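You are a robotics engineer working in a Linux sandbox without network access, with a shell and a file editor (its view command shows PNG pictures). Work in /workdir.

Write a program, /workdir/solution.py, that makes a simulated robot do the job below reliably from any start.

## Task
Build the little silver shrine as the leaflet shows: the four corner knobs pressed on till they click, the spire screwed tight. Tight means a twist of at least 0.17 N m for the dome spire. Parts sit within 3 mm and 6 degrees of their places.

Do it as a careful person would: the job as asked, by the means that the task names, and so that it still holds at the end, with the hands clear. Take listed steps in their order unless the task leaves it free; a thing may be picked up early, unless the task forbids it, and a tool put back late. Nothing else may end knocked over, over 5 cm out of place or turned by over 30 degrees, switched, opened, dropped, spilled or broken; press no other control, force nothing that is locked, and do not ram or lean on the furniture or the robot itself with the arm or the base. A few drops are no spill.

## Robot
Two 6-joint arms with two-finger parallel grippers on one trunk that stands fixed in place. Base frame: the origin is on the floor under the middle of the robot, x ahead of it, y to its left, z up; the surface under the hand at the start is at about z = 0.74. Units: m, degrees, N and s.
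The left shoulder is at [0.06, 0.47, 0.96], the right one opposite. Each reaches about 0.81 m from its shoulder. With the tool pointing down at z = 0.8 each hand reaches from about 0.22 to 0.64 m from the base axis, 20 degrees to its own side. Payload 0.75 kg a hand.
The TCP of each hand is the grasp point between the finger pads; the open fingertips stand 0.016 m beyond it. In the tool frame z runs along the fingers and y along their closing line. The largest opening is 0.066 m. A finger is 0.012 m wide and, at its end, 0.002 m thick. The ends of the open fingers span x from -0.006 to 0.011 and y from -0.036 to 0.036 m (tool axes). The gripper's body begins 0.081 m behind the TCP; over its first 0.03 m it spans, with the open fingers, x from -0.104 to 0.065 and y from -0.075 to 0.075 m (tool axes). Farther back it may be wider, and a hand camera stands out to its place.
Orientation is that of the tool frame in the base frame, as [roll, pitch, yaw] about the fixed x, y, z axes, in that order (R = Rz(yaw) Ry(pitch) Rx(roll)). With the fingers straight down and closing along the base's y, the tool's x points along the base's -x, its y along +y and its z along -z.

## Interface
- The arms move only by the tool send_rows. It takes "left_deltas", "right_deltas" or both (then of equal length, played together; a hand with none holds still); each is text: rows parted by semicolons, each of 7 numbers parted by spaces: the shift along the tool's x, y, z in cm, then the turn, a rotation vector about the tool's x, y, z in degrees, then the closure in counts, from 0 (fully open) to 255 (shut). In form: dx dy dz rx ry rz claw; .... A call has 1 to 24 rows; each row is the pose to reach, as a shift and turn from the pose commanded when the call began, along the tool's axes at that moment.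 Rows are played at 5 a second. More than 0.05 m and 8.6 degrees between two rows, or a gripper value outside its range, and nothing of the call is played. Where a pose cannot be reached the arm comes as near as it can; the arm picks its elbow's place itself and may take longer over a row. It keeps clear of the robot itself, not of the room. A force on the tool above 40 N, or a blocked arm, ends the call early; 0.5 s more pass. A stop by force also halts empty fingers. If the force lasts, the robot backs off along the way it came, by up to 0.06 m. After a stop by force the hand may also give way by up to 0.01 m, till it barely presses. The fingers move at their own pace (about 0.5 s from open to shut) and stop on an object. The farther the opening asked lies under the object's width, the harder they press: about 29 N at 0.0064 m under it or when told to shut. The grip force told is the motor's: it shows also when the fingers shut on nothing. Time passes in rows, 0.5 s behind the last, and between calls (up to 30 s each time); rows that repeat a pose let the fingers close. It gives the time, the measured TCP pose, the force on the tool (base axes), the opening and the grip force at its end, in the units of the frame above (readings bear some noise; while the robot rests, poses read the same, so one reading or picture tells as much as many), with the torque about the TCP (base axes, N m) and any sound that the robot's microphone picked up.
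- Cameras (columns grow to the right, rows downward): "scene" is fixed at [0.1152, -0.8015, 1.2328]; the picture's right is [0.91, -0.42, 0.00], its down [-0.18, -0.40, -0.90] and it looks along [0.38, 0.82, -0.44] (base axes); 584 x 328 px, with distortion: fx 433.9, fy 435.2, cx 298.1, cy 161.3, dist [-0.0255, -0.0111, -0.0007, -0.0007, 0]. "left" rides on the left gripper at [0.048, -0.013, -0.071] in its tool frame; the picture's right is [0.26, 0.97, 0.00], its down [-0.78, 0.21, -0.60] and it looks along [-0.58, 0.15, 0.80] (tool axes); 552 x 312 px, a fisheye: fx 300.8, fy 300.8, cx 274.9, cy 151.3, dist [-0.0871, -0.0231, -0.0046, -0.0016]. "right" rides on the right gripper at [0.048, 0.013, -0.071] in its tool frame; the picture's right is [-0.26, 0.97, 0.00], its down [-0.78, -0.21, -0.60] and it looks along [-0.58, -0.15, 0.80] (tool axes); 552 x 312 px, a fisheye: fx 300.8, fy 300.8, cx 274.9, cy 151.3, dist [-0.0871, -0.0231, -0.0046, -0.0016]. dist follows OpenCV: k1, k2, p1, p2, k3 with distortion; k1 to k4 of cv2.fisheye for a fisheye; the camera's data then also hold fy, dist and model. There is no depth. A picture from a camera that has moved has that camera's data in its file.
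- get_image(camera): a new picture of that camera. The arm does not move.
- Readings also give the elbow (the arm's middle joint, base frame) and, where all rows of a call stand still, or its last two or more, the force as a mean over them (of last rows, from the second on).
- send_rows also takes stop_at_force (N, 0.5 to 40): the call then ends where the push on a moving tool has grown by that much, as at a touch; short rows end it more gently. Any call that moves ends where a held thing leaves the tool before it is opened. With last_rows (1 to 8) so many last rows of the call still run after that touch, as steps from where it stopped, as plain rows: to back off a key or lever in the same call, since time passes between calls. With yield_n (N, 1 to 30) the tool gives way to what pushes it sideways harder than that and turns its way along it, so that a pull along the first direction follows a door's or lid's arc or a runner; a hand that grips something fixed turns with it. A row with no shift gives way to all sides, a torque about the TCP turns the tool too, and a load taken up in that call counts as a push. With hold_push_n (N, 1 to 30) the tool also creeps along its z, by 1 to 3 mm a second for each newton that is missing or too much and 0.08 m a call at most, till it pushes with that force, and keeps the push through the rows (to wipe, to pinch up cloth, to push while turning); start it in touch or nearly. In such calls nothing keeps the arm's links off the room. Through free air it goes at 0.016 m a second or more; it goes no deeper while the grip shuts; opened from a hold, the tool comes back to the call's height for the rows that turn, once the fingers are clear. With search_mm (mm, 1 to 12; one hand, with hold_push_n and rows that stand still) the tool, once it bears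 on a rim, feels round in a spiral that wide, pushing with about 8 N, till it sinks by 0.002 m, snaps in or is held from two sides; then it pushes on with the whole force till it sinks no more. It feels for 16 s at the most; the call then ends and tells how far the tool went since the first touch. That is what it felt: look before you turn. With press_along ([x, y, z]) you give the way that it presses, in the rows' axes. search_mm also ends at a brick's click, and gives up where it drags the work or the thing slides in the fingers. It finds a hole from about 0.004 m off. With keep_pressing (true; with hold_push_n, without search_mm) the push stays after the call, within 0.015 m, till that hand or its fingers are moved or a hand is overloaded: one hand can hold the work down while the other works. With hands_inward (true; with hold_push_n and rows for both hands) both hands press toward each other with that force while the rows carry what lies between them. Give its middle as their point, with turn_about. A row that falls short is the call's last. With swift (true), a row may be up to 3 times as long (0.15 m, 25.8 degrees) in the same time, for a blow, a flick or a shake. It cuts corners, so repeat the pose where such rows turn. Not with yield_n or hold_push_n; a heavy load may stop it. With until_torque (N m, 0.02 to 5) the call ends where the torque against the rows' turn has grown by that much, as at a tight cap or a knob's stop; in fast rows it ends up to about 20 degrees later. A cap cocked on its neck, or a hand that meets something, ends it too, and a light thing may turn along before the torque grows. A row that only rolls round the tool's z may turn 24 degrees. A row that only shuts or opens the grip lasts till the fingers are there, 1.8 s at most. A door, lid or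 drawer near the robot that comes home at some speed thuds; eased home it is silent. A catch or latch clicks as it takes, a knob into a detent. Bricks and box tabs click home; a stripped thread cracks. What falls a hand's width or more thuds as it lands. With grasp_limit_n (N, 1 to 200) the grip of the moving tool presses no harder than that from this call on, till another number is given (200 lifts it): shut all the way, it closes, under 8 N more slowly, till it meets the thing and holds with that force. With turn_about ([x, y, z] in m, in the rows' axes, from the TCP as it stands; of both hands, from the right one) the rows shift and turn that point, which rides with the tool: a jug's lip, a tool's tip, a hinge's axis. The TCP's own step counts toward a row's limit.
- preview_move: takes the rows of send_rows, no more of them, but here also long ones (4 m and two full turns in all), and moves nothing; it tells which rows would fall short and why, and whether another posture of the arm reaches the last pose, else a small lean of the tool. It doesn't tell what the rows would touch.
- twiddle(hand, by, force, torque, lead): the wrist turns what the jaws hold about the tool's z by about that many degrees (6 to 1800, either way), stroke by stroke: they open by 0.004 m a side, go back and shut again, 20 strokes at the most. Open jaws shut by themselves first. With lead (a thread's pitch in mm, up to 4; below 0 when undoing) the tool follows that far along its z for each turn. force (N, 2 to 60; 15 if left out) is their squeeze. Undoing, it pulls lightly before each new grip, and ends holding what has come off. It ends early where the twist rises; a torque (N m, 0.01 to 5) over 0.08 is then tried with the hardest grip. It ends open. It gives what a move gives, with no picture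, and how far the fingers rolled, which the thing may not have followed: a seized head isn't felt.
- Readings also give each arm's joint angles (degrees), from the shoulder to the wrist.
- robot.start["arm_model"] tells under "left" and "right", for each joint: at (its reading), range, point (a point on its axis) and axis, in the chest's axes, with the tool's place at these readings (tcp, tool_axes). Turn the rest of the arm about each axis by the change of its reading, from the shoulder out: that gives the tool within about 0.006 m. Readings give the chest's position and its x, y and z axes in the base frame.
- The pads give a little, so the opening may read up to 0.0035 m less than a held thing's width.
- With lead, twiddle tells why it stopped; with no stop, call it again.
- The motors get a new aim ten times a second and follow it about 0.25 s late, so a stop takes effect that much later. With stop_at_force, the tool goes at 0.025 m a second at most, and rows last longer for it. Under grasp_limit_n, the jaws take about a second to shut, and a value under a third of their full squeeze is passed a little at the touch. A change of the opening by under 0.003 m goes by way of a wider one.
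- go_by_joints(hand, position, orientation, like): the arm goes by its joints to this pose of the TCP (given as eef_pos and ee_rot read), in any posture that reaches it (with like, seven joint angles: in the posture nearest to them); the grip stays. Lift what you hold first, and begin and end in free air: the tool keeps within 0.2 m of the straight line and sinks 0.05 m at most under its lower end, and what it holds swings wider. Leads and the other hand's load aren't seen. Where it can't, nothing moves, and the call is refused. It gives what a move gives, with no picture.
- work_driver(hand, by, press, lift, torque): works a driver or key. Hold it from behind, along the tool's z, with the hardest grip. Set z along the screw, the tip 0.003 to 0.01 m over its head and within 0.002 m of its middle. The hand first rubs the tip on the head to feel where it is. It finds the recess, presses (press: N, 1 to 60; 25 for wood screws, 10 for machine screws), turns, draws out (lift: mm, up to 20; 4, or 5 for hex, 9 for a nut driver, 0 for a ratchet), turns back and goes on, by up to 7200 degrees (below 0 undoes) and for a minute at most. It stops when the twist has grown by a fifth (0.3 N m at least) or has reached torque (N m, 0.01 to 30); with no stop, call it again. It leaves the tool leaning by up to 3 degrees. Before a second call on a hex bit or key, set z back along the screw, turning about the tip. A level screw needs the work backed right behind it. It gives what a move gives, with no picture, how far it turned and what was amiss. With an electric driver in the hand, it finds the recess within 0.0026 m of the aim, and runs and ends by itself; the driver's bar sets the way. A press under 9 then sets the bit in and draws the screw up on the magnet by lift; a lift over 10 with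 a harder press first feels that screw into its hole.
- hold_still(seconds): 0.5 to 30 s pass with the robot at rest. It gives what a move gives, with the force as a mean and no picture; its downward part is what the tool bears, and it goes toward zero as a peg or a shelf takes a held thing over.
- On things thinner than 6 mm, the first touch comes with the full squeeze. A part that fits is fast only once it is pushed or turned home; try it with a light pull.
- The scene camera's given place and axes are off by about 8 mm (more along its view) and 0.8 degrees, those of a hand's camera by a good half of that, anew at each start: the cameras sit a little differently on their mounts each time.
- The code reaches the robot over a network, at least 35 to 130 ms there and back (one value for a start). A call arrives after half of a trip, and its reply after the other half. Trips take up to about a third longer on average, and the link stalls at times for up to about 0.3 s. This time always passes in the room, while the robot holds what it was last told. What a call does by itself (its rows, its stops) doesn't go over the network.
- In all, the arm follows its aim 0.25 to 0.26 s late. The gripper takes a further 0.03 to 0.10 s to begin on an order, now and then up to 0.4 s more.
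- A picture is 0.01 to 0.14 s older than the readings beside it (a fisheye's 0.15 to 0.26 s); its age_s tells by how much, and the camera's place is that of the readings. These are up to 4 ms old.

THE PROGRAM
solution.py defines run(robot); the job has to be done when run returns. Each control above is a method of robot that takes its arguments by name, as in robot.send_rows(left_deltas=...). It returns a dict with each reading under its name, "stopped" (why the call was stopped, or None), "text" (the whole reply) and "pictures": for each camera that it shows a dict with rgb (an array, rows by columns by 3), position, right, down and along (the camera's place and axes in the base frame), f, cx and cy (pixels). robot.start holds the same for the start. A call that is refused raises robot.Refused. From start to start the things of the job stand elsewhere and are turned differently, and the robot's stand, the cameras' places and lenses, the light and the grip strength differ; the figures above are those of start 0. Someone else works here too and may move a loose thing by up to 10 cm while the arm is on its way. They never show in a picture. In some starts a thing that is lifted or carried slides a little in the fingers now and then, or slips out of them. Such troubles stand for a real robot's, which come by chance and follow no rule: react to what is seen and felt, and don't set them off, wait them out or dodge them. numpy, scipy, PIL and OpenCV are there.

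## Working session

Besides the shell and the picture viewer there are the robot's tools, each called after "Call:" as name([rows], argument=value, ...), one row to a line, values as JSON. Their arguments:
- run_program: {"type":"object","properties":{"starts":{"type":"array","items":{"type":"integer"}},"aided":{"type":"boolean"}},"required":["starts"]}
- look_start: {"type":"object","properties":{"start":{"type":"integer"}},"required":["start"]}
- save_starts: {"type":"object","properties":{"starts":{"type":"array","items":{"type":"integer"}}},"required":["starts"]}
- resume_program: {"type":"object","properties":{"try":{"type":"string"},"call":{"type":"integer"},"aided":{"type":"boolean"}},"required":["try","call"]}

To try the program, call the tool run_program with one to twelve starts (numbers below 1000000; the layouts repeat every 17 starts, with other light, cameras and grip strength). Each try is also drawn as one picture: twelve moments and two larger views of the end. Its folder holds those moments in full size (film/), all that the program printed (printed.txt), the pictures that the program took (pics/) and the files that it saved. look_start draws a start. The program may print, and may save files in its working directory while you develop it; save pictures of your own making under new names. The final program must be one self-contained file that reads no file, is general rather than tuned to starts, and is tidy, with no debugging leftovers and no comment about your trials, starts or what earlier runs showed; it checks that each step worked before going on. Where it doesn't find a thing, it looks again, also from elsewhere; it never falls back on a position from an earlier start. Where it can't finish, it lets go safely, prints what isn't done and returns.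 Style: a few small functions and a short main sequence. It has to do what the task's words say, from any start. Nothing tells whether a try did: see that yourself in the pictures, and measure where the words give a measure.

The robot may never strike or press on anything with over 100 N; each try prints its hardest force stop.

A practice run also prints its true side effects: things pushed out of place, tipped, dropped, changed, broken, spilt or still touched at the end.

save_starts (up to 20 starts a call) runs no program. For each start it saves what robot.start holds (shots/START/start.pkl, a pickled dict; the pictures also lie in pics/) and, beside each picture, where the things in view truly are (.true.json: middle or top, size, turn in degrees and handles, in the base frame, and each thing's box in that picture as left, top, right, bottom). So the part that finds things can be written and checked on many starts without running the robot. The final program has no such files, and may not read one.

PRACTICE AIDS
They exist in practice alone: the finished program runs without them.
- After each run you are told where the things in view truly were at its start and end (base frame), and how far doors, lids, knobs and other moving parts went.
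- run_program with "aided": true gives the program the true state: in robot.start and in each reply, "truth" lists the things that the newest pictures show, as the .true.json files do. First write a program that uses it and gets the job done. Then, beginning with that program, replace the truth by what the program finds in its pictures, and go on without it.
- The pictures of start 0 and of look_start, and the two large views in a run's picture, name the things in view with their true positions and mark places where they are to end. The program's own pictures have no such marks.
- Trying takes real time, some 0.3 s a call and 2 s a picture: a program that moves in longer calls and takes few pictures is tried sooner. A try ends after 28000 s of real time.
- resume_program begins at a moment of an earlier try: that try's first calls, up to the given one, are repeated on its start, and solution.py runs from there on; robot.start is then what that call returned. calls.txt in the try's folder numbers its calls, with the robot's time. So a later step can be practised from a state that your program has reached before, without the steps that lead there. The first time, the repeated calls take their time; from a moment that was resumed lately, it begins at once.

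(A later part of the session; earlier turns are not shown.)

Call:
run_program(starts=[9,10,11,13,8,7,5,16], aided=true)

```text
start 9: the program ran to its end; ended at 717 s after 476 calls; force stops 0; side effects: none; picture: runs/009_start9/film.png
truly, at the start (base frame, m): shrine plinth middle [0.44, -0.087, 0.771], turned -169.0 degrees; lotus seat middle [0.378, 0.123, 0.762], turned 80.0 degrees; arched panel middle [0.515, -0.29, 0.796], turned -90.0 degrees; side railing middle [0.53, -0.385, 0.775], turned -90.0 degrees; side railing middle [0.54, -0.035, 0.775], turned -90.0 degrees; shrine pillar middle [0.325, -0.29, 0.81], turned -90.0 degrees; shrine pillar middle [0.325, -0.35, 0.81], turned -90.0 degrees; shrine pillar middle [0.395, -0.29, 0.81], turned -90.0 degrees; shrine pillar middle [0.395, -0.35, 0.81], turned -90.0 degrees; shrine roof middle [0.475, 0.085, 0.787], turned -90.0 degrees; fluted dome middle [0.29, 0.01, 0.771], turned 41.0 degrees; corner knob middle [0.446, -0.299, 0.765], turned 108.0 degrees; corner knob middle [0.287, -0.202, 0.765], turned 100.0 degrees; corner knob middle [0.31, -0.255, 0.765], turned -94.0 degrees; corner knob middle [0.358, -0.325, 0.765], turned -87.0 degrees; dome spire middle [0.274, -0.096, 0.777], turned -14.0 degrees
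truly, at the end (base frame, m): shrine plinth middle [0.441, -0.087, 0.771], turned -169.0 degrees; lotus seat middle [0.442, -0.091, 0.786], turned 26.0 degrees; arched panel middle [0.451, -0.134, 0.82], turned -169.0 degrees; side railing middle [0.492, -0.085, 0.799], turned -78.0 degrees; side railing middle [0.54, -0.035, 0.775], turned -90.0 degrees; shrine pillar middle [0.496, -0.122, 0.834], turned -77.0 degrees; shrine pillar middle [0.389, -0.068, 0.834], turned -63.0 degrees; shrine pillar middle [0.482, -0.05, 0.834], turned -63.0 degrees; shrine pillar middle [0.404, -0.141, 0.834], turned -61.0 degrees; shrine roof middle [0.444, -0.094, 0.911], turned -169.0 degrees; fluted dome middle [0.445, -0.094, 0.915], turned -62.0 degrees; corner knob middle [0.404, -0.141, 0.896], turned 106.0 degrees; corner knob middle [0.482, -0.05, 0.894], turned -119.0 degrees; corner knob middle [0.389, -0.068, 0.896], turned -109.0 degrees; dome spire middle [0.444, -0.094, 0.963], turned 104.0 degrees; green work board middle [0.415, -0.15, 0.753], turned -90.0 degrees
cpu 71.2 calls 476

start 10: the program ran to its end; ended at 952 s after 513 calls; force stops 0; side effects: none; picture: runs/009_start10/film.png
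truly, at the start (base frame, m): shrine plinth middle [0.349, -0.182, 0.771], turned 102.0 degrees; lotus seat middle [0.57, -0.203, 0.762], turned -160.0 degrees; arched panel middle [0.515, -0.29, 0.796], turned -90.0 degrees; side railing middle [0.53, -0.385, 0.775], turned -90.0 degrees; side railing middle [0.54, -0.035, 0.775], turned -90.0 degrees; shrine pillar middle [0.325, -0.29, 0.81], turned -90.0 degrees; shrine pillar middle [0.325, -0.35, 0.81], turned -90.0 degrees; shrine pillar middle [0.395, -0.29, 0.81], turned -90.0 degrees; shrine pillar middle [0.395, -0.35, 0.81], turned -90.0 degrees; shrine roof middle [0.356, 0.094, 0.787], turned -17.0 degrees; fluted dome middle [0.389, -0.028, 0.771], turned 169.0 degrees; corner knob middle [0.441, -0.437, 0.765], turned -117.0 degrees; corner knob middle [0.397, -0.406, 0.765], turned 102.0 degrees; corner knob middle [0.424, -0.51, 0.753], turned 178.0 degrees; corner knob middle [0.464, -0.141, 0.765], turned 173.0 degrees; dome spire middle [0.298, -0.065, 0.777], turned 69.0 degrees
truly, at the end (base frame, m): shrine plinth middle [0.349, -0.182, 0.771], turned 102.0 degrees; lotus seat middle [0.345, -0.183, 0.786], turned -108.0 degrees; arched panel middle [0.302, -0.192, 0.82], turned -78.0 degrees; side railing middle [0.351, -0.232, 0.799], turned -168.0 degrees; shrine pillar middle [0.314, -0.237, 0.834], turned -39.0 degrees; shrine pillar middle [0.386, -0.222, 0.834], turned -78.0 degrees; shrine pillar middle [0.295, -0.145, 0.834], turned -41.0 degrees; shrine roof middle [0.34, -0.184, 0.911], turned -79.0 degrees; fluted dome middle [0.34, -0.184, 0.915], turned 176.0 degrees; corner knob middle [0.37, -0.206, 0.888], turned 138.0 degrees; corner knob middle [0.314, -0.237,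 0.896], turned 135.0 degrees; corner knob middle [0.291, -0.134, 0.894], turned -136.0 degrees; corner knob middle [0.368, -0.13, 0.896], turned -97.0 degrees; dome spire middle [0.34, -0.184, 0.959], turned 56.0 degrees; green work board middle [0.415, -0.15, 0.753], turned -90.0 degrees
cpu 85.2 calls 513

start 11: the program ran to its end; ended at 902 s after 492 calls; force stops 0; side effects: none; picture: runs/009_start11/film.png
truly, at the start (base frame, m): shrine plinth middle [0.382, -0.146, 0.771], turned -173.0 degrees; lotus seat middle [0.402, -0.024, 0.762], turned 177.0 degrees; arched panel middle [0.515, -0.29, 0.796], turned -90.0 degrees; side railing middle [0.53, -0.385, 0.775], turned -90.0 degrees; side railing middle [0.54, -0.035, 0.775], turned -90.0 degrees; shrine pillar middle [0.325, -0.29, 0.81], turned -90.0 degrees; shrine pillar middle [0.325, -0.35, 0.81], turned -90.0 degrees; shrine pillar middle [0.395, -0.29, 0.81], turned -90.0 degrees; shrine pillar middle [0.395, -0.35, 0.81], turned -90.0 degrees; shrine roof middle [0.532, 0.079, 0.787], turned -3.0 degrees; fluted dome middle [0.279, 0.2, 0.759], turned -167.0 degrees; corner knob middle [0.456, -0.391, 0.765], turned -23.0 degrees; corner knob middle [0.467, -0.28, 0.765], turned -135.0 degrees; corner knob middle [0.272, -0.325, 0.765], turned -160.0 degrees; corner knob middle [0.292, -0.383, 0.765], turned -58.0 degrees; dome spire middle [0.26, -0.126, 0.777], turned 115.0 degrees
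truly, at the end (base frame, m): shrine plinth middle [0.382, -0.146, 0.771], turned -173.0 degrees; lotus seat middle [0.383, -0.151, 0.786], turned -163.0 degrees; arched panel middle [0.387, -0.192, 0.821], turned -173.0 degrees; side railing middle [0.433, -0.149, 0.799], turned -85.0 degrees; side railing middle [0.312, -0.17, 0.77], turned -75.0 degrees; shrine pillar middle [0.434, -0.186, 0.834], turned -108.0 degrees; shrine pillar middle [0.333, -0.123, 0.834], turned -56.0 degrees; shrine pillar middle [0.449, -0.087, 0.783], turned -14.0 degrees; shrine pillar middle [0.341, -0.197, 0.834], turned -69.0 degrees; shrine roof middle [0.384, -0.154, 0.911], turned 5.0 degrees; fluted dome middle [0.279, 0.2, 0.759], turned -167.0 degrees; corner knob middle [0.413, 0.013, 0.759], turned 133.0 degrees; corner knob middle [0.453, -0.013, 0.759], turned -50.0 degrees; corner knob middle [0.333, -0.123, 0.896], turned -147.0 degrees; corner knob middle [0.473, -0.139, 0.759], turned -160.0 degrees; dome spire middle [0.384, -0.154, 0.959], turned 57.0 degrees
cpu 71.8 calls 492

start 13: the program ran to its end; ended at 711 s after 439 calls; force stops 2, the hardest at 40 N; side effects: none; picture: runs/009_start13/film.png
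truly, at the start (base frame, m): shrine plinth middle [0.421, -0.166, 0.771], turned 86.0 degrees; lotus seat middle [0.434, -0.02, 0.762], turned 162.0 degrees; arched panel middle [0.515, -0.29, 0.796], turned -90.0 degrees; side railing middle [0.53, -0.385, 0.775], turned -90.0 degrees; side railing middle [0.54, -0.035, 0.775], turned -90.0 degrees; shrine pillar middle [0.325, -0.29, 0.81], turned -90.0 degrees; shrine pillar middle [0.325, -0.35, 0.81], turned -90.0 degrees; shrine pillar middle [0.395, -0.29, 0.81], turned -90.0 degrees; shrine pillar middle [0.395, -0.35, 0.81], turned -90.0 degrees; shrine roof middle [0.475, 0.085, 0.787], turned -90.0 degrees; fluted dome middle [0.347, 0.195, 0.765], turned 174.0 degrees; corner knob middle [0.236, -0.442, 0.753], turned 114.0 degrees; corner knob middle [0.545, -0.211, 0.765], turned -84.0 degrees; corner knob middle [0.543, -0.262, 0.765], turned -162.0 degrees; corner knob middle [0.297, -0.387, 0.765], turned 38.0 degrees; dome spire middle [0.369, 0.097, 0.777], turned 25.0 degrees
truly, at the end (base frame, m): shrine plinth middle [0.419, -0.184, 0.771], turned 93.0 degrees; lotus seat middle [0.435, -0.01, 0.762], turned 164.0 degrees; arched panel middle [0.37, -0.187, 0.82], turned -87.0 degrees; side railing middle [0.413, -0.234, 0.799], turned -177.0 degrees; side railing middle [0.407, -0.159, 0.785], turned -177.0 degrees; shrine pillar middle [0.37, -0.139, 0.834], turned -68.0 degrees; shrine pillar middle [0.474, -0.103, 0.761], turned 17.0 degrees; shrine pillar middle [0.375, -0.234, 0.834], turned -56.0 degrees; shrine pillar middle [0.449, -0.23, 0.834], turned -58.0 degrees; shrine roof middle [0.477, -0.086, 0.81], turned 97.0 degrees; fluted dome middle [0.347, 0.195, 0.765],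 turned 175.0 degrees; corner knob middle [0.236, -0.442, 0.753], turned 114.0 degrees; corner knob middle [0.545, -0.211, 0.765], turned -84.0 degrees; corner knob middle [0.543, -0.262, 0.765], turned -162.0 degrees; corner knob middle [0.428, -0.179, 0.783], turned -95.0 degrees; dome spire middle [0.41, -0.178, 0.794], turned 139.0 degrees
cpu 74.0 calls 439

start 8: the program ran to its end; ended at 741 s after 485 calls; force stops 3, the hardest at 41 N; side effects: none; picture: runs/009_start8/film.png
truly, at the start (base frame, m): shrine plinth middle [0.386, -0.15, 0.771], turned -90.0 degrees; lotus seat middle [0.5, -0.181, 0.762], turned -78.0 degrees; arched panel middle [0.515, -0.29, 0.796], turned -90.0 degrees; side railing middle [0.53, -0.385, 0.775], turned -90.0 degrees; side railing middle [0.54, -0.035, 0.775], turned -90.0 degrees; shrine pillar middle [0.325, -0.29, 0.81], turned -90.0 degrees; shrine pillar middle [0.325, -0.35, 0.81], turned -90.0 degrees; shrine pillar middle [0.395, -0.29, 0.81], turned -90.0 degrees; shrine pillar middle [0.395, -0.35, 0.81], turned -90.0 degrees; shrine roof middle [0.454, 0.062, 0.787], turned -4.0 degrees; fluted dome middle [0.265, 0.134, 0.771], turned -109.0 degrees; corner knob middle [0.486, -0.24, 0.765], turned -83.0 degrees; corner knob middle [0.57, -0.395, 0.765], turned 85.0 degrees; corner knob middle [0.573, -0.14, 0.765], turned 52.0 degrees; corner knob middle [0.266, -0.439, 0.765], turned -119.0 degrees; dome spire middle [0.572, 0.063, 0.777], turned 88.0 degrees
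truly, at the end (base frame, m): shrine plinth middle [0.387, -0.149, 0.771], turned -90.0 degrees; lotus seat middle [0.391, -0.149, 0.786], turned -75.0 degrees; arched panel middle [0.439, -0.149, 0.821], turned -90.0 degrees; side railing middle [0.395, -0.098, 0.8], turned -180.0 degrees; side railing middle [0.396, -0.201, 0.8], turned -180.0 degrees; shrine pillar middle [0.357, -0.102, 0.834], turned -73.0 degrees; shrine pillar middle [0.433, -0.196, 0.834], turned -60.0 degrees; shrine pillar middle [0.384, -0.116, 0.791], turned -81.0 degrees; shrine pillar middle [0.349, -0.195, 0.835], turned -58.0 degrees; shrine roof middle [0.352, -0.149, 0.832], turned -123.0 degrees; fluted dome middle [0.417, -0.157, 0.83], turned -89.0 degrees; corner knob middle [0.498, -0.074, 0.759], turned 140.0 degrees; corner knob middle [0.57, -0.395, 0.765], turned 85.0 degrees; corner knob middle [0.573, -0.14, 0.765], turned 52.0 degrees; corner knob middle [0.325, -0.4, 0.765], turned -120.0 degrees; dome spire middle [0.504, 0.017, 0.762], turned -69.0 degrees
cpu 78.3 calls 485

start 7: the program ran to its end; ended at 645 s after 441 calls; force stops 2, the hardest at 48 N; side effects: none; picture: runs/009_start7/film.png
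truly, at the start (base frame, m): shrine plinth middle [0.371, -0.235, 0.771], turned 12.0 degrees; lotus seat middle [0.336, -0.055, 0.762], turned -70.0 degrees; arched panel middle [0.565, -0.34, 0.796], turned -90.0 degrees; side railing middle [0.58, -0.435, 0.775], turned -90.0 degrees; side railing middle [0.59, -0.085, 0.775], turned -90.0 degrees; shrine pillar middle [0.375, -0.34, 0.81], turned -90.0 degrees; shrine pillar middle [0.375, -0.4, 0.81], turned -90.0 degrees; shrine pillar middle [0.445, -0.34, 0.81], turned -90.0 degrees; shrine pillar middle [0.445, -0.4, 0.81], turned -90.0 degrees; shrine roof middle [0.395, 0.147, 0.784], turned -41.0 degrees; fluted dome middle [0.569, -0.231, 0.771], turned 67.0 degrees; corner knob middle [0.47, -0.535, 0.753], turned -59.0 degrees; corner knob middle [0.285, -0.411, 0.748], turned -93.0 degrees; corner knob middle [0.502, -0.37, 0.765], turned -61.0 degrees; corner knob middle [0.509, -0.439, 0.765], turned -97.0 degrees; dome spire middle [0.336, 0.025, 0.777], turned -18.0 degrees
truly, at the end (base frame, m): shrine plinth middle [0.372, -0.234, 0.771], turned 11.0 degrees; lotus seat middle [0.371, -0.229, 0.786], turned -21.0 degrees; arched panel middle [0.362, -0.183, 0.821], turned -169.0 degrees; side railing middle [0.32, -0.235, 0.8], turned -79.0 degrees; side railing middle [0.408, -0.214, 0.789], turned 105.0 degrees; shrine pillar middle [0.423, -0.252, 0.834], turned -98.0 degrees; shrine pillar middle [0.315, -0.197, 0.834], turned -61.0 degrees; shrine pillar middle [0.381, -0.231, 0.803], turned -40.0 degrees; shrine pillar middle [0.409, -0.179, 0.834], turned -47.0 degrees; shrine roof middle [0.395, 0.147, 0.784], turned -41.0 degrees; fluted dome middle [0.342, -0.215, 0.813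], turned 172.0 degrees; corner knob middle [0.331, -0.27, 0.801], turned 16.0 degrees; corner knob middle [0.285, -0.411, 0.748], turned -93.0 degrees; corner knob middle [0.314, -0.196, 0.894], turned -92.0 degrees; corner knob middle [0.409, -0.179, 0.896], turned -109.0 degrees; dome spire middle [0.444, -0.329, 0.774], turned -113.0 degrees
cpu 51.6 calls 441

start 5: the program ran to its end; ended at 762 s after 456 calls; force stops 0; side effects: none; picture: runs/009_start5/film.png
truly, at the start (base frame, m): shrine plinth middle [0.391, -0.183, 0.771], turned 2.0 degrees; lotus seat middle [0.582, -0.179, 0.759], turned 178.0 degrees; arched panel middle [0.515, -0.29, 0.796], turned -90.0 degrees; side railing middle [0.53, -0.385, 0.775], turned -90.0 degrees; side railing middle [0.54, -0.035, 0.775], turned -90.0 degrees; shrine pillar middle [0.325, -0.29, 0.81], turned -90.0 degrees; shrine pillar middle [0.325, -0.35, 0.81], turned -90.0 degrees; shrine pillar middle [0.395, -0.29, 0.81], turned -90.0 degrees; shrine pillar middle [0.395, -0.35, 0.81], turned -90.0 degrees; shrine roof middle [0.344, 0.192, 0.784], turned -52.0 degrees; fluted dome middle [0.316, 0.034, 0.771], turned 170.0 degrees; corner knob middle [0.265, -0.318, 0.765], turned -105.0 degrees; corner knob middle [0.592, -0.349, 0.748], turned 110.0 degrees; corner knob middle [0.263, -0.235, 0.765], turned 2.0 degrees; corner knob middle [0.325, -0.483, 0.753], turned 19.0 degrees; dome spire middle [0.278, -0.083, 0.777], turned 40.0 degrees
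truly, at the end (base frame, m): shrine plinth middle [0.392, -0.182, 0.771], turned 2.0 degrees; lotus seat middle [0.583, -0.179, 0.759], turned 180.0 degrees; arched panel middle [0.391, -0.133, 0.82], turned -178.0 degrees; side railing middle [0.342, -0.175, 0.799], turned -88.0 degrees; side railing middle [0.442, -0.172, 0.799], turned 92.0 degrees; shrine pillar middle [0.346, -0.212, 0.834], turned -74.0 degrees; shrine pillar middle [0.438, -0.135, 0.834], turned -89.0 degrees; shrine pillar middle [0.344, -0.138, 0.834], turned -75.0 degrees; shrine pillar middle [0.44, -0.209, 0.834], turned -74.0 degrees; shrine roof middle [0.391, -0.175, 0.911], turned 2.0 degrees; fluted dome middle [0.391, -0.174, 0.915], turned 124.0 degrees; corner knob middle [0.438, -0.135, 0.896], turned -48.0 degrees; corner knob middle [0.294, -0.299, 0.765], turned 9.0 degrees; corner knob middle [0.343, -0.138, 0.896], turned -149.0 degrees; dome spire middle [0.391, -0.175, 0.963], turned 88.0 degrees; green work board middle [0.415, -0.15, 0.753], turned -90.0 degrees
cpu 66.7 calls 456

start 16: the program ran to its end; ended at 749 s after 501 calls; force stops 3, the hardest at 40 N; side effects: none; picture: runs/009_start16/film.png
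truly, at the start (base frame, m): shrine plinth middle [0.407, -0.162, 0.771], turned 136.0 degrees; lotus seat middle [0.298, -0.344, 0.759], turned 2.0 degrees; arched panel middle [0.565, -0.34, 0.796], turned -90.0 degrees; side railing middle [0.58, -0.435, 0.775], turned -90.0 degrees; side railing middle [0.59, -0.085, 0.775], turned -90.0 degrees; shrine pillar middle [0.375, -0.34, 0.81], turned -90.0 degrees; shrine pillar middle [0.375, -0.4, 0.81], turned -90.0 degrees; shrine pillar middle [0.445, -0.34, 0.81], turned -90.0 degrees; shrine pillar middle [0.445, -0.4, 0.81], turned -90.0 degrees; shrine roof middle [0.541, 0.027, 0.787], turned 15.0 degrees; fluted dome middle [0.411, -0.005, 0.771], turned -177.0 degrees; corner knob middle [0.295, -0.401, 0.753], turned 180.0 degrees; corner knob middle [0.521, -0.35, 0.765], turned -109.0 degrees; corner knob middle [0.528, -0.316, 0.765], turned -100.0 degrees; corner knob middle [0.535, -0.24, 0.765], turned -88.0 degrees; dome spire middle [0.291, 0.111, 0.765], turned -178.0 degrees
truly, at the end (base frame, m): shrine plinth middle [0.36, -0.224, 0.771], turned 141.0 degrees; lotus seat middle [0.348, -0.203, 0.786], turned 103.0 degrees; arched panel middle [0.33, -0.262, 0.82], turned 141.0 degrees; side railing middle [0.394, -0.263, 0.799], turned -129.0 degrees; side railing middle [0.316, -0.2, 0.799], turned -129.0 degrees; shrine pillar middle [0.341, -0.173, 0.834], turned -55.0 degrees; shrine pillar middle [0.369, -0.29, 0.834], turned -98.0 degrees; shrine pillar middle [0.295, -0.231, 0.834], turned -5.0 degrees; shrine pillar middle [0.404, -0.248, 0.827], turned -71.0 degrees; shrine roof middle [0.434, -0.175, 0.815], turned -36.0 degrees; fluted dome middle [0.381, -0.008, 0.771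], turned 162.0 degrees; corner knob middle [0.405, -0.045, 0.759], turned -123.0 degrees; corner knob middle [0.427, -0.212, 0.823], turned 128.0 degrees; corner knob middle [0.333, -0.101, 0.759], turned 144.0 degrees; corner knob middle [0.483, -0.143, 0.759], turned -34.0 degrees; dome spire middle [0.385, -0.114, 0.762], turned 100.0 degrees
cpu 75.9 calls 501
```

```bash
cd /workdir; ls runs
```

```text
002_start1
003_start3
004_start20
004_start3
005_start20
005_start3
005_start37
005_start54
006_start19
006_start3
006_start38
006_start57
006_start76
006_start95
007_start10
007_start8
007_start9
008_start8
008_start9
009_start10
009_start11
009_start13
009_start16
009_start5
009_start7
009_start8
009_start9
```

```bash
cd /workdir; ls; wc -l src/*.py x_*.py hook.py dev.py; ls runs | tail -20
```

```text
build.py
bundle.py
cam0.py
dev.py
dev.txt
dry.py
e1.py
e2.py
e3.py
e4.py
e5.py
e6.py
e7.py
finger.pkl
fit0.py
hook.py
kin19.pkl
kin3.pkl
kin38.pkl
kin57.pkl
kin76.pkl
kin95.pkl
lib.py
lib0.py
lib1.py
m_all.py
m_finger.py
m_knob.py
m_plinth.py
mont.py
pics
runs
s1.py
sh.py
shots
show.py
solution.py
src
start0
t1.py
t10.py
t11.py
t12.py
t2.py
t3.py
t4.py
t5.py
t6.py
t7.py
t8.py
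t9.py
tab.py
v
x_data.py
x_exp1.py
x_truth.py
   70 src/a_geometry.py
   81 src/b_shapes.py
  191 src/c_vision.py
  139 src/d_arm.py
   77 src/e_parts.py
   47 src/f_calibration.py
   62 src/g_bench.py
  108 src/h_planning.py
   64 x_data.py
  158 x_exp1.py
   13 x_truth.py
   33 hook.py
   44 dev.py
 1087 total
005_start54
006_start19
006_start3
006_start38
006_start57
006_start76
006_start95
007_start10
007_start8
007_start9
008_start8
008_start9
009_start10
009_start11
009_start13
009_start16
009_start5
009_start7
009_start8
009_start9
```

```bash
cd /workdir; cat src/a_geometry.py src/b_shapes.py src/c_vision.py
```

```text
"""Builds the little silver shrine with two arms, guided by the hand cameras."""
import cv2
import numpy as np
from scipy.optimize import least_squares
from scipy.spatial import ConvexHull
from scipy.spatial.transform import Rotation

MM = 1e-3
DEG = np.pi / 180
X, Y, Z = np.eye(3)
TRAY_TOP = 0.752
TABLE_TOP = 0.740


class Trouble(Exception):
    """A step did not work."""


# ---------------------------------------------------------------- geometry
# A pose is a 4 x 4 matrix. Lengths are in m, except in the parts' drawings (mm).

def turn(vector):
    pose = np.eye(4)
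    pose[:3, :3] = cv2.Rodrigues(np.asarray(vector, float))[0]
    return pose


def shift(vector):
    pose = np.eye(4)
    pose[:3, 3] = vector
    return pose


def turn_of(pose):
    return Rotation.from_matrix(pose[:3, :3]).as_rotvec()


def inverse(pose):
    return np.linalg.inv(pose)


def apply(pose, points):
    return points @ pose[:3, :3].T + pose[:3, 3]


def length(vectors):
    return np.linalg.norm(vectors, axis=-1)


def unit(vectors):
    return vectors / (length(vectors)[..., None] + 1e-12)


def nudge(pose, step):
    """The pose shifted by step[:3] and turned about its origin by step[3:]."""
    moved = turn(step[3:]) @ pose
    moved[:3, 3] = pose[:3, 3] + step[:3]
    return moved


def step_to(start, goal):
    """The step that nudges start onto goal."""
    return np.r_[goal[:3, 3] - start[:3, 3], turn_of(goal @ inverse(start))]


def pointing_down(yaw, lean=0.0, toward=0.0):
    """A tool orientation whose fingertips lean out in the compass direction toward."""
    axis = np.array([np.sin(toward), -np.cos(toward), 0])
    return turn(lean * axis) @ turn(yaw * Z) @ turn(np.pi * Y)


# ------------------------------------------------------------------ shapes

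def ring(radius, z, x=0, y=0, corners=24):
    angles = np.arange(corners) * 2 * np.pi / corners
    return np.c_[x + radius * np.cos(angles), y + radius * np.sin(angles), np.full(corners, z)]


def rectangle(half_x, half_y, z, x=0, y=0):
    return np.array([[-1, -1, 0], [1, -1, 0], [1, 1, 0], [-1, 1, 0]]) * [half_x, half_y, 0] + [x, y, z]


def block(half_x, half_y, low, high, x=0, y=0):
    return np.vstack([rectangle(half_x, half_y, z, x, y) for z in (low, high)])


def lathe(*profile, x=0, y=0):
    return np.vstack([ring(radius, z, x, y) for radius, z in profile])


def plate(half_thickness, *profile):
    return np.array([[side * half, face * half_thickness, z]
                     for half, z in profile for side in (-1, 1) for face in (-1, 1)])


def hull_edges(points):
    """The edges of a convex solid, each with the normals of its two faces."""
    hull = ConvexHull(points)
    normals = hull.equations[:, :3]
    for face, corners in enumerate(hull.simplices):
        for corner, other in enumerate(hull.neighbors[face]):
            if other > face and normals[face] @ normals[other] < 0.99999:
                yield *points[np.delete(corners, corner)], normals[face], normals[other]


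class Shape:
    """Convex solids, and marks on their top faces, sampled along their edges."""

    def __init__(self, colour, solids, marks=(), spacing=1.5, creases=False):
        self.colour, self.spacing, self.creases = colour, spacing, creases
        self.solids = [np.asarray(points, float) * MM for points in solids]
        self.planes = [np.unique(ConvexHull(points).equations.round(6), axis=0) for points in self.solids]
        edges = [(*edge, False) for points in self.solids for edge in hull_edges(points)]
        edges += [(a * MM, b * MM, Z, Z, True) for loop in marks for a, b in zip(loop, np.roll(loop, 1, 0))]
        samples = []
        for a, b, first, second, mark in edges:
            span = length(b - a) / (spacing * MM)
            count = max(1, round(span))
            for share in (np.arange(count) + 0.5) / count:
                sharp = mark or (creases and first @ second < 0.85)
                samples.append((a + share * (b - a), unit(b - a), first, second, sharp, span / count))
        self.points, self.along, self.first, self.second, self.sharp, self.weight = map(np.array, zip(*samples))
        self.cloud = self.points[np.unique((self.points / (3 * MM)).round(), axis=0, return_index=True)[1]]

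    def gap(self, points):
        """How far, at least, each point is from the shape; below zero, it is inside."""
        return np.min([(points @ planes[:, :3].T + planes[:, 3]).max(1) for planes in self.planes], 0)

    def crossing(self, eye, points):
        """Which sight lines meet the shape before their point, and which behind it."""
        before, behind = np.zeros((2, len(points)), bool)
        for planes in self.planes:
            height = points @ planes[:, :3].T + planes[:, 3] + 0.1 * MM
            slope = (eye - points) @ planes[:, :3].T + 1e-15
            reach = -height / slope
            enter = np.where(slope < 0, reach, -np.inf).max(1)
            leave = np.where(slope > 0, reach, 1).min(1)
            before |= np.maximum(enter, 0) < leave
            behind |= enter < np.minimum(leave, 0)
        return before, behind

    def edges_seen(self, eye):
        """The samples that show as edges from the eye, and which of them are outline."""
        sight = eye - self.points
        first, second = (sight * self.first).sum(1) > 0, (sight * self.second).sum(1) > 0
        index = np.flatnonzero((first != second) | (self.sharp & first))
        hidden, backed = self.crossing(eye, self.points[index])
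        outline = (first != second)[index] & ~backed
        keep = ~hidden & (outline | self.sharp[index] | self.creases)
        return index[keep], outline[keep]


# ------------------------------------------------------------------ vision

def nominal_mount(sign):
    """A hand camera's pose in its tool's frame."""
    axes = np.array([[-0.2565 * sign, 0.9665, 0], [-0.7758, -0.2058 * sign, -0.5965], [-0.5765, -0.153 * sign, 0.8026]])
    pose = shift([0.048, 0.013 * sign, -0.071])
    pose[:3, :3] = Rotation.from_matrix(axes.T).as_matrix()
    return pose


# Sections of a finger in the tool's frame (mm): z, lowest x, highest x, and y from the pad's plane, inner and outer.
FINGER = np.array([[16, -1.8, 8.1, 0.1, 1.9], [-32, -19.2, 17.6, 4.9, 23], [-62, -30, 28, 5, 42]])


def finger_corners(opening, side, sections=FINGER):
    return np.array([[x * MM, side * (opening / 2 + y * MM), z * MM]
                     for z, *rest in sections for x in rest[:2] for y in rest[2:]])


def ramp(values, start, end):
    return np.clip((values - start) / (end - start), 0, 1).astype(np.float32)


def sample(image, pixels):
    flat = pixels.reshape(len(pixels), -1, 2).astype(np.float32)
    values = cv2.remap(image, flat, None, cv2.INTER_LINEAR, borderMode=cv2.BORDER_REPLICATE)
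    return values.reshape(pixels.shape[:-1] + image.shape[2:])


class Picture:
    """A hand camera's picture, with where it was taken and what its pixels are made of."""

    def __init__(self, data, arm):
        self.arm, self.q, self.opening = arm, arm.q, arm.opening
        self.focal = np.array([data["f"], data["fy"]])
        self.centre = np.array([data["cx"], data["cy"]])
        self.distortion = np.r_[data["dist"][::-1], 1]
        self.rgb = np.asarray(data["rgb"], np.float32)
        self.size = np.array(self.rgb.shape[1::-1])
        self.free = self.beside_fingers()
        self.made_of = self.materials()

    @property
    def pose(self):
        return self.arm.true_pose(self.q) @ self.arm.mount

    def project(self, points):
        """The pixels of points given in the camera's frame."""
        radius = length(points[..., :2]) + 1e-12
        angle = np.minimum(np.arctan2(radius, points[..., 2]), 1.25)
        scale = angle * np.polyval(self.distortion, angle ** 2) / radius
        return points[..., :2] * scale[..., None] * self.focal + self.centre

    def rays(self, pixels):
        """The sight lines of pixels, in the camera's frame."""
        plane = (pixels - self.centre) / self.focal
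        angles = np.linspace(0, 1.25, 200)
        angle = np.interp(length(plane), angles * np.polyval(self.distortion, angles ** 2), angles)[..., None]
        return np.concatenate([np.sin(angle) * unit(plane), np.cos(angle)], -1)

    def finger_pixels(self, sections):
        covered = np.zeros(self.rgb.shape[:2], np.uint8)
        for side in (-1, 1):
            for pair in zip(sections, sections[1:]):
                corners = apply(inverse(self.arm.mount), finger_corners(self.opening, side, pair))
                hull = cv2.convexHull((corners[:, :2] / corners[:, 2:].clip(0.004)).astype(np.float32))[:, 0]
                loop = np.vstack([np.linspace(a, b, 12) for a, b in zip(hull, np.roll(hull, -1, 0))])
                cv2.fillPoly(covered, [self.project(np.c_[loop, np.ones(len(loop))]).round().astype(np.int32)], 1)
        return covered

    def beside_fingers(self):
        """One where the picture shows the room, zero on the fingers and around the lens's circle."""
        free = 1 - cv2.dilate(self.finger_pixels(FINGER), np.ones((7, 7), np.uint8))
        free &= cv2.circle(np.zeros_like(free), self.centre.round().astype(int).tolist(), 268, 1, -1)
        return cv2.copyMakeBorder(free[3:-3, 3:-3], 3, 3, 3, 3, cv2.BORDER_CONSTANT).astype(np.float32)

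    def materials(self):
        """How much each pixel looks like each material, with the grey fingers as white balance."""
        smooth = cv2.GaussianBlur(self.rgb, (0, 0), 0.7)
        logs = np.log(smooth + 6)
        warm, yellow, bright = logs[..., 0] - logs[..., 1], logs[..., 1] - logs[..., 2], smooth.max(2)
        fingers = (self.finger_pixels(FINGER[:2]) > 0) & (bright < 80) & (warm > -0.1)
        if fingers.sum() > 500:
            warm, yellow = warm - np.median(warm[fingers]), yellow - np.median(yellow[fingers])
        gold = ramp(yellow, 0.36, 0.62) * ramp(warm, -0.16, -0.04)
        grey = np.maximum(ramp(np.hypot(warm, yellow), 0.18, 0.10), ramp(smooth.min(2), 190, 220))
        return {"gold": np.maximum(gold, ramp(warm, 0.42, 0.6)), "red": ramp(warm, 0.42, 0.6),
                "silver": grey * ramp(bright, 45, 75), "felt": ramp(warm, -0.2, -0.3),
                "dark": ramp(bright, 95, 60)}


class Trace:
    """The edges that a shape at a pose should show in a picture."""

    def __init__(self, picture, camera, shape, pose, screens=(), masked=True):
        self.picture, self.shape, self.view = picture, shape, inverse(camera)
        index, self.outline = shape.edges_seen(apply(inverse(pose), camera[:3, 3]))
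        self.points = apply(pose, shape.points[index])
        self.pixels = self.project(self.points)
        along = self.project(self.points + 0.1 * MM * shape.along[index] @ pose[:3, :3].T) - self.pixels
        outward = self.project(self.points + 0.1 * MM * (shape.first + shape.second)[index] @ pose[:3, :3].T)
        self.normals = unit(along[:, ::-1] * [1, -1])
        self.normals *= np.where(((outward - self.pixels) * self.normals).sum(1) < 0, -1, 1)[:, None]
        self.weight = np.minimum(length(along) * 10 * shape.spacing * shape.weight[index] / 3, 1)
        self.whole = self.weight.sum() + 1e-9
        if len(index):
            inside = ((self.pixels > 3) & (self.pixels < picture.size - 4)).all(1)
            self.weight *= inside * (sample(picture.free, self.pixels) if masked else 1)
        for screen, place in screens:
            self.weight *= ~screen.crossing(apply(inverse(place), camera[:3, 3]), apply(inverse(place), self.points))[0]
        keep = self.weight > 0
        self.points, self.pixels, self.normals, self.outline, self.weight = (
            values[keep] for values in (self.points, self.pixels, self.normals, self.outline, self.weight))

    def project(self, points):
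        return self.picture.project(apply(self.view, points))

    def matches(self, spread):
        """How far out along each normal the picture has the edge (pixels), and how clear it is."""
        steps = np.arange(-np.ceil(2.5 * spread) - 3, np.ceil(2.5 * spread) + 3.1, 0.5)
        line = self.pixels[:, None] + steps[:, None] * self.normals[:, None]
        across = self.normals[:, None, ::-1] * [1, -1]
        colours = sum(sample(self.picture.rgb, line + side * across) for side in (-1, 0, 1)) / 3
        material = sample(self.picture.made_of[self.shape.colour], line)
        slope = length(colours[:, 6:-4] - colours[:, 4:-6])
        inner, outer = material[:, :-10], material[:, 10:]
        fitting = np.where(self.outline[:, None], (0.15 + inner) * (1.3 - outer) / 1.5, 0.5)
        fitting *= np.where(self.outline[:, None] & (self.shape.colour == "gold"), inner > outer + 0.2, 1)
        clearness = (slope ** 2 / (slope ** 2 + 10 ** 2) * fitting)[:, 1:-1]
        peak = (slope[:, 1:-1] >= slope[:, :-2]) & (slope[:, 1:-1] > slope[:, 2:])
        score = peak * clearness * slope[:, 1:-1] ** 0.3 * np.exp(-0.5 * (steps[6:-6] / spread) ** 2)
        rows, best = np.arange(len(score)), score.argmax(1)
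        before, top, after = (slope[rows, best + k] for k in range(3))
        offset = steps[6 + best] + 0.25 * (before - after) / np.minimum(before - 2 * top + after, -1e-6)
        return offset, np.minimum(2 * clearness[rows, best], 1) * (score[rows, best] > 0)

    def best_shift(self, reach):
        """The sideways step (pixels) at which the outline best parts the material from the rest."""
        every = np.flatnonzero(self.outline)[::1 + self.outline.sum() // 120]
        if len(every) < 4:
            return np.zeros(2), 0
        steps = np.linspace(-reach, reach, 2 * min(int(reach / 1.5) + 1, 16) + 1)
        shifts = np.stack(np.meshgrid(steps, steps), -1).reshape(-1, 2)
        gap = max(2, steps[1] - steps[0])
        material = cv2.GaussianBlur(self.picture.made_of[self.shape.colour], (0, 0), gap / 2)
        places = self.pixels[every] + shifts[:, None]
        contrast = sample(material, places - gap * self.normals[every]) - sample(material, places + gap * self.normals[every])
        scores = (contrast * sample(self.picture.free, places)) @ self.weight[every] / self.weight[every].sum()
        best = np.argmax(scores - 0.05 * (length(shifts) / reach) ** 2)
        return shifts[best], scores[best]

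    def jacobian(self, origin):
        """How the edges move along their normals as the shape is nudged."""
        motions = [step[:3] + np.cross(step[3:], self.points - origin) for step in np.eye(6)]
        return np.stack([((self.project(self.points + 1e-5 * motion) - self.pixels) * self.normals).sum(1) / 1e-5
                         for motion in motions], 1)


class Fit:
    """A pose that lays a shape's edges on a picture's.

    slack is how far the pose may be from the guess, by the six parts of a step; reach is how many
    pixels aside the shape is sought first. score is the share of edges found, seen the share in view.
    """

    def __init__(self, picture, shape, guess, slack, reach=0, camera=None, spreads=(4, 3, 2, 1.3, 1.1), **options):
        camera = picture.pose if camera is None else camera
        prior = np.diag(np.asarray(slack, float) ** -2) if np.ndim(slack) == 1 else np.linalg.inv(slack)
        self.pose, self.score, self.seen, self.information = guess, 0, 0, prior
        for count, spread in enumerate(((reach,) if reach else ()) + tuple(spreads)):
            trace = Trace(picture, camera, shape, self.pose, **options)
            if len(trace.points) < 6:
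                self.score = self.seen = 0
                return
            if reach and count == 0:
                offset, clearness, spread = trace.normals @ trace.best_shift(reach)[0], 1, 3
            else:
                offset, clearness = trace.matches(spread)
            jacobian, pull = trace.jacobian(self.pose[:3, 3]), prior @ step_to(self.pose, guess)
            step = np.zeros(6)
            for again in range(4):
                miss = offset - jacobian @ step
                outlier = (miss / (0.6 * spread)) ** 2 * (again > 0)
                weighted = jacobian.T * (trace.weight * clearness / (1 + outlier) ** 2 / spread ** 2)
                self.information = weighted @ jacobian + prior
                step = np.linalg.solve(self.information, weighted @ offset + pull)
            self.pose = nudge(self.pose, step)
        self.score = trace.weight @ (clearness * (abs(miss) < 0.9)) / trace.weight.sum()
        self.seen = trace.weight.sum() / trace.whole
```

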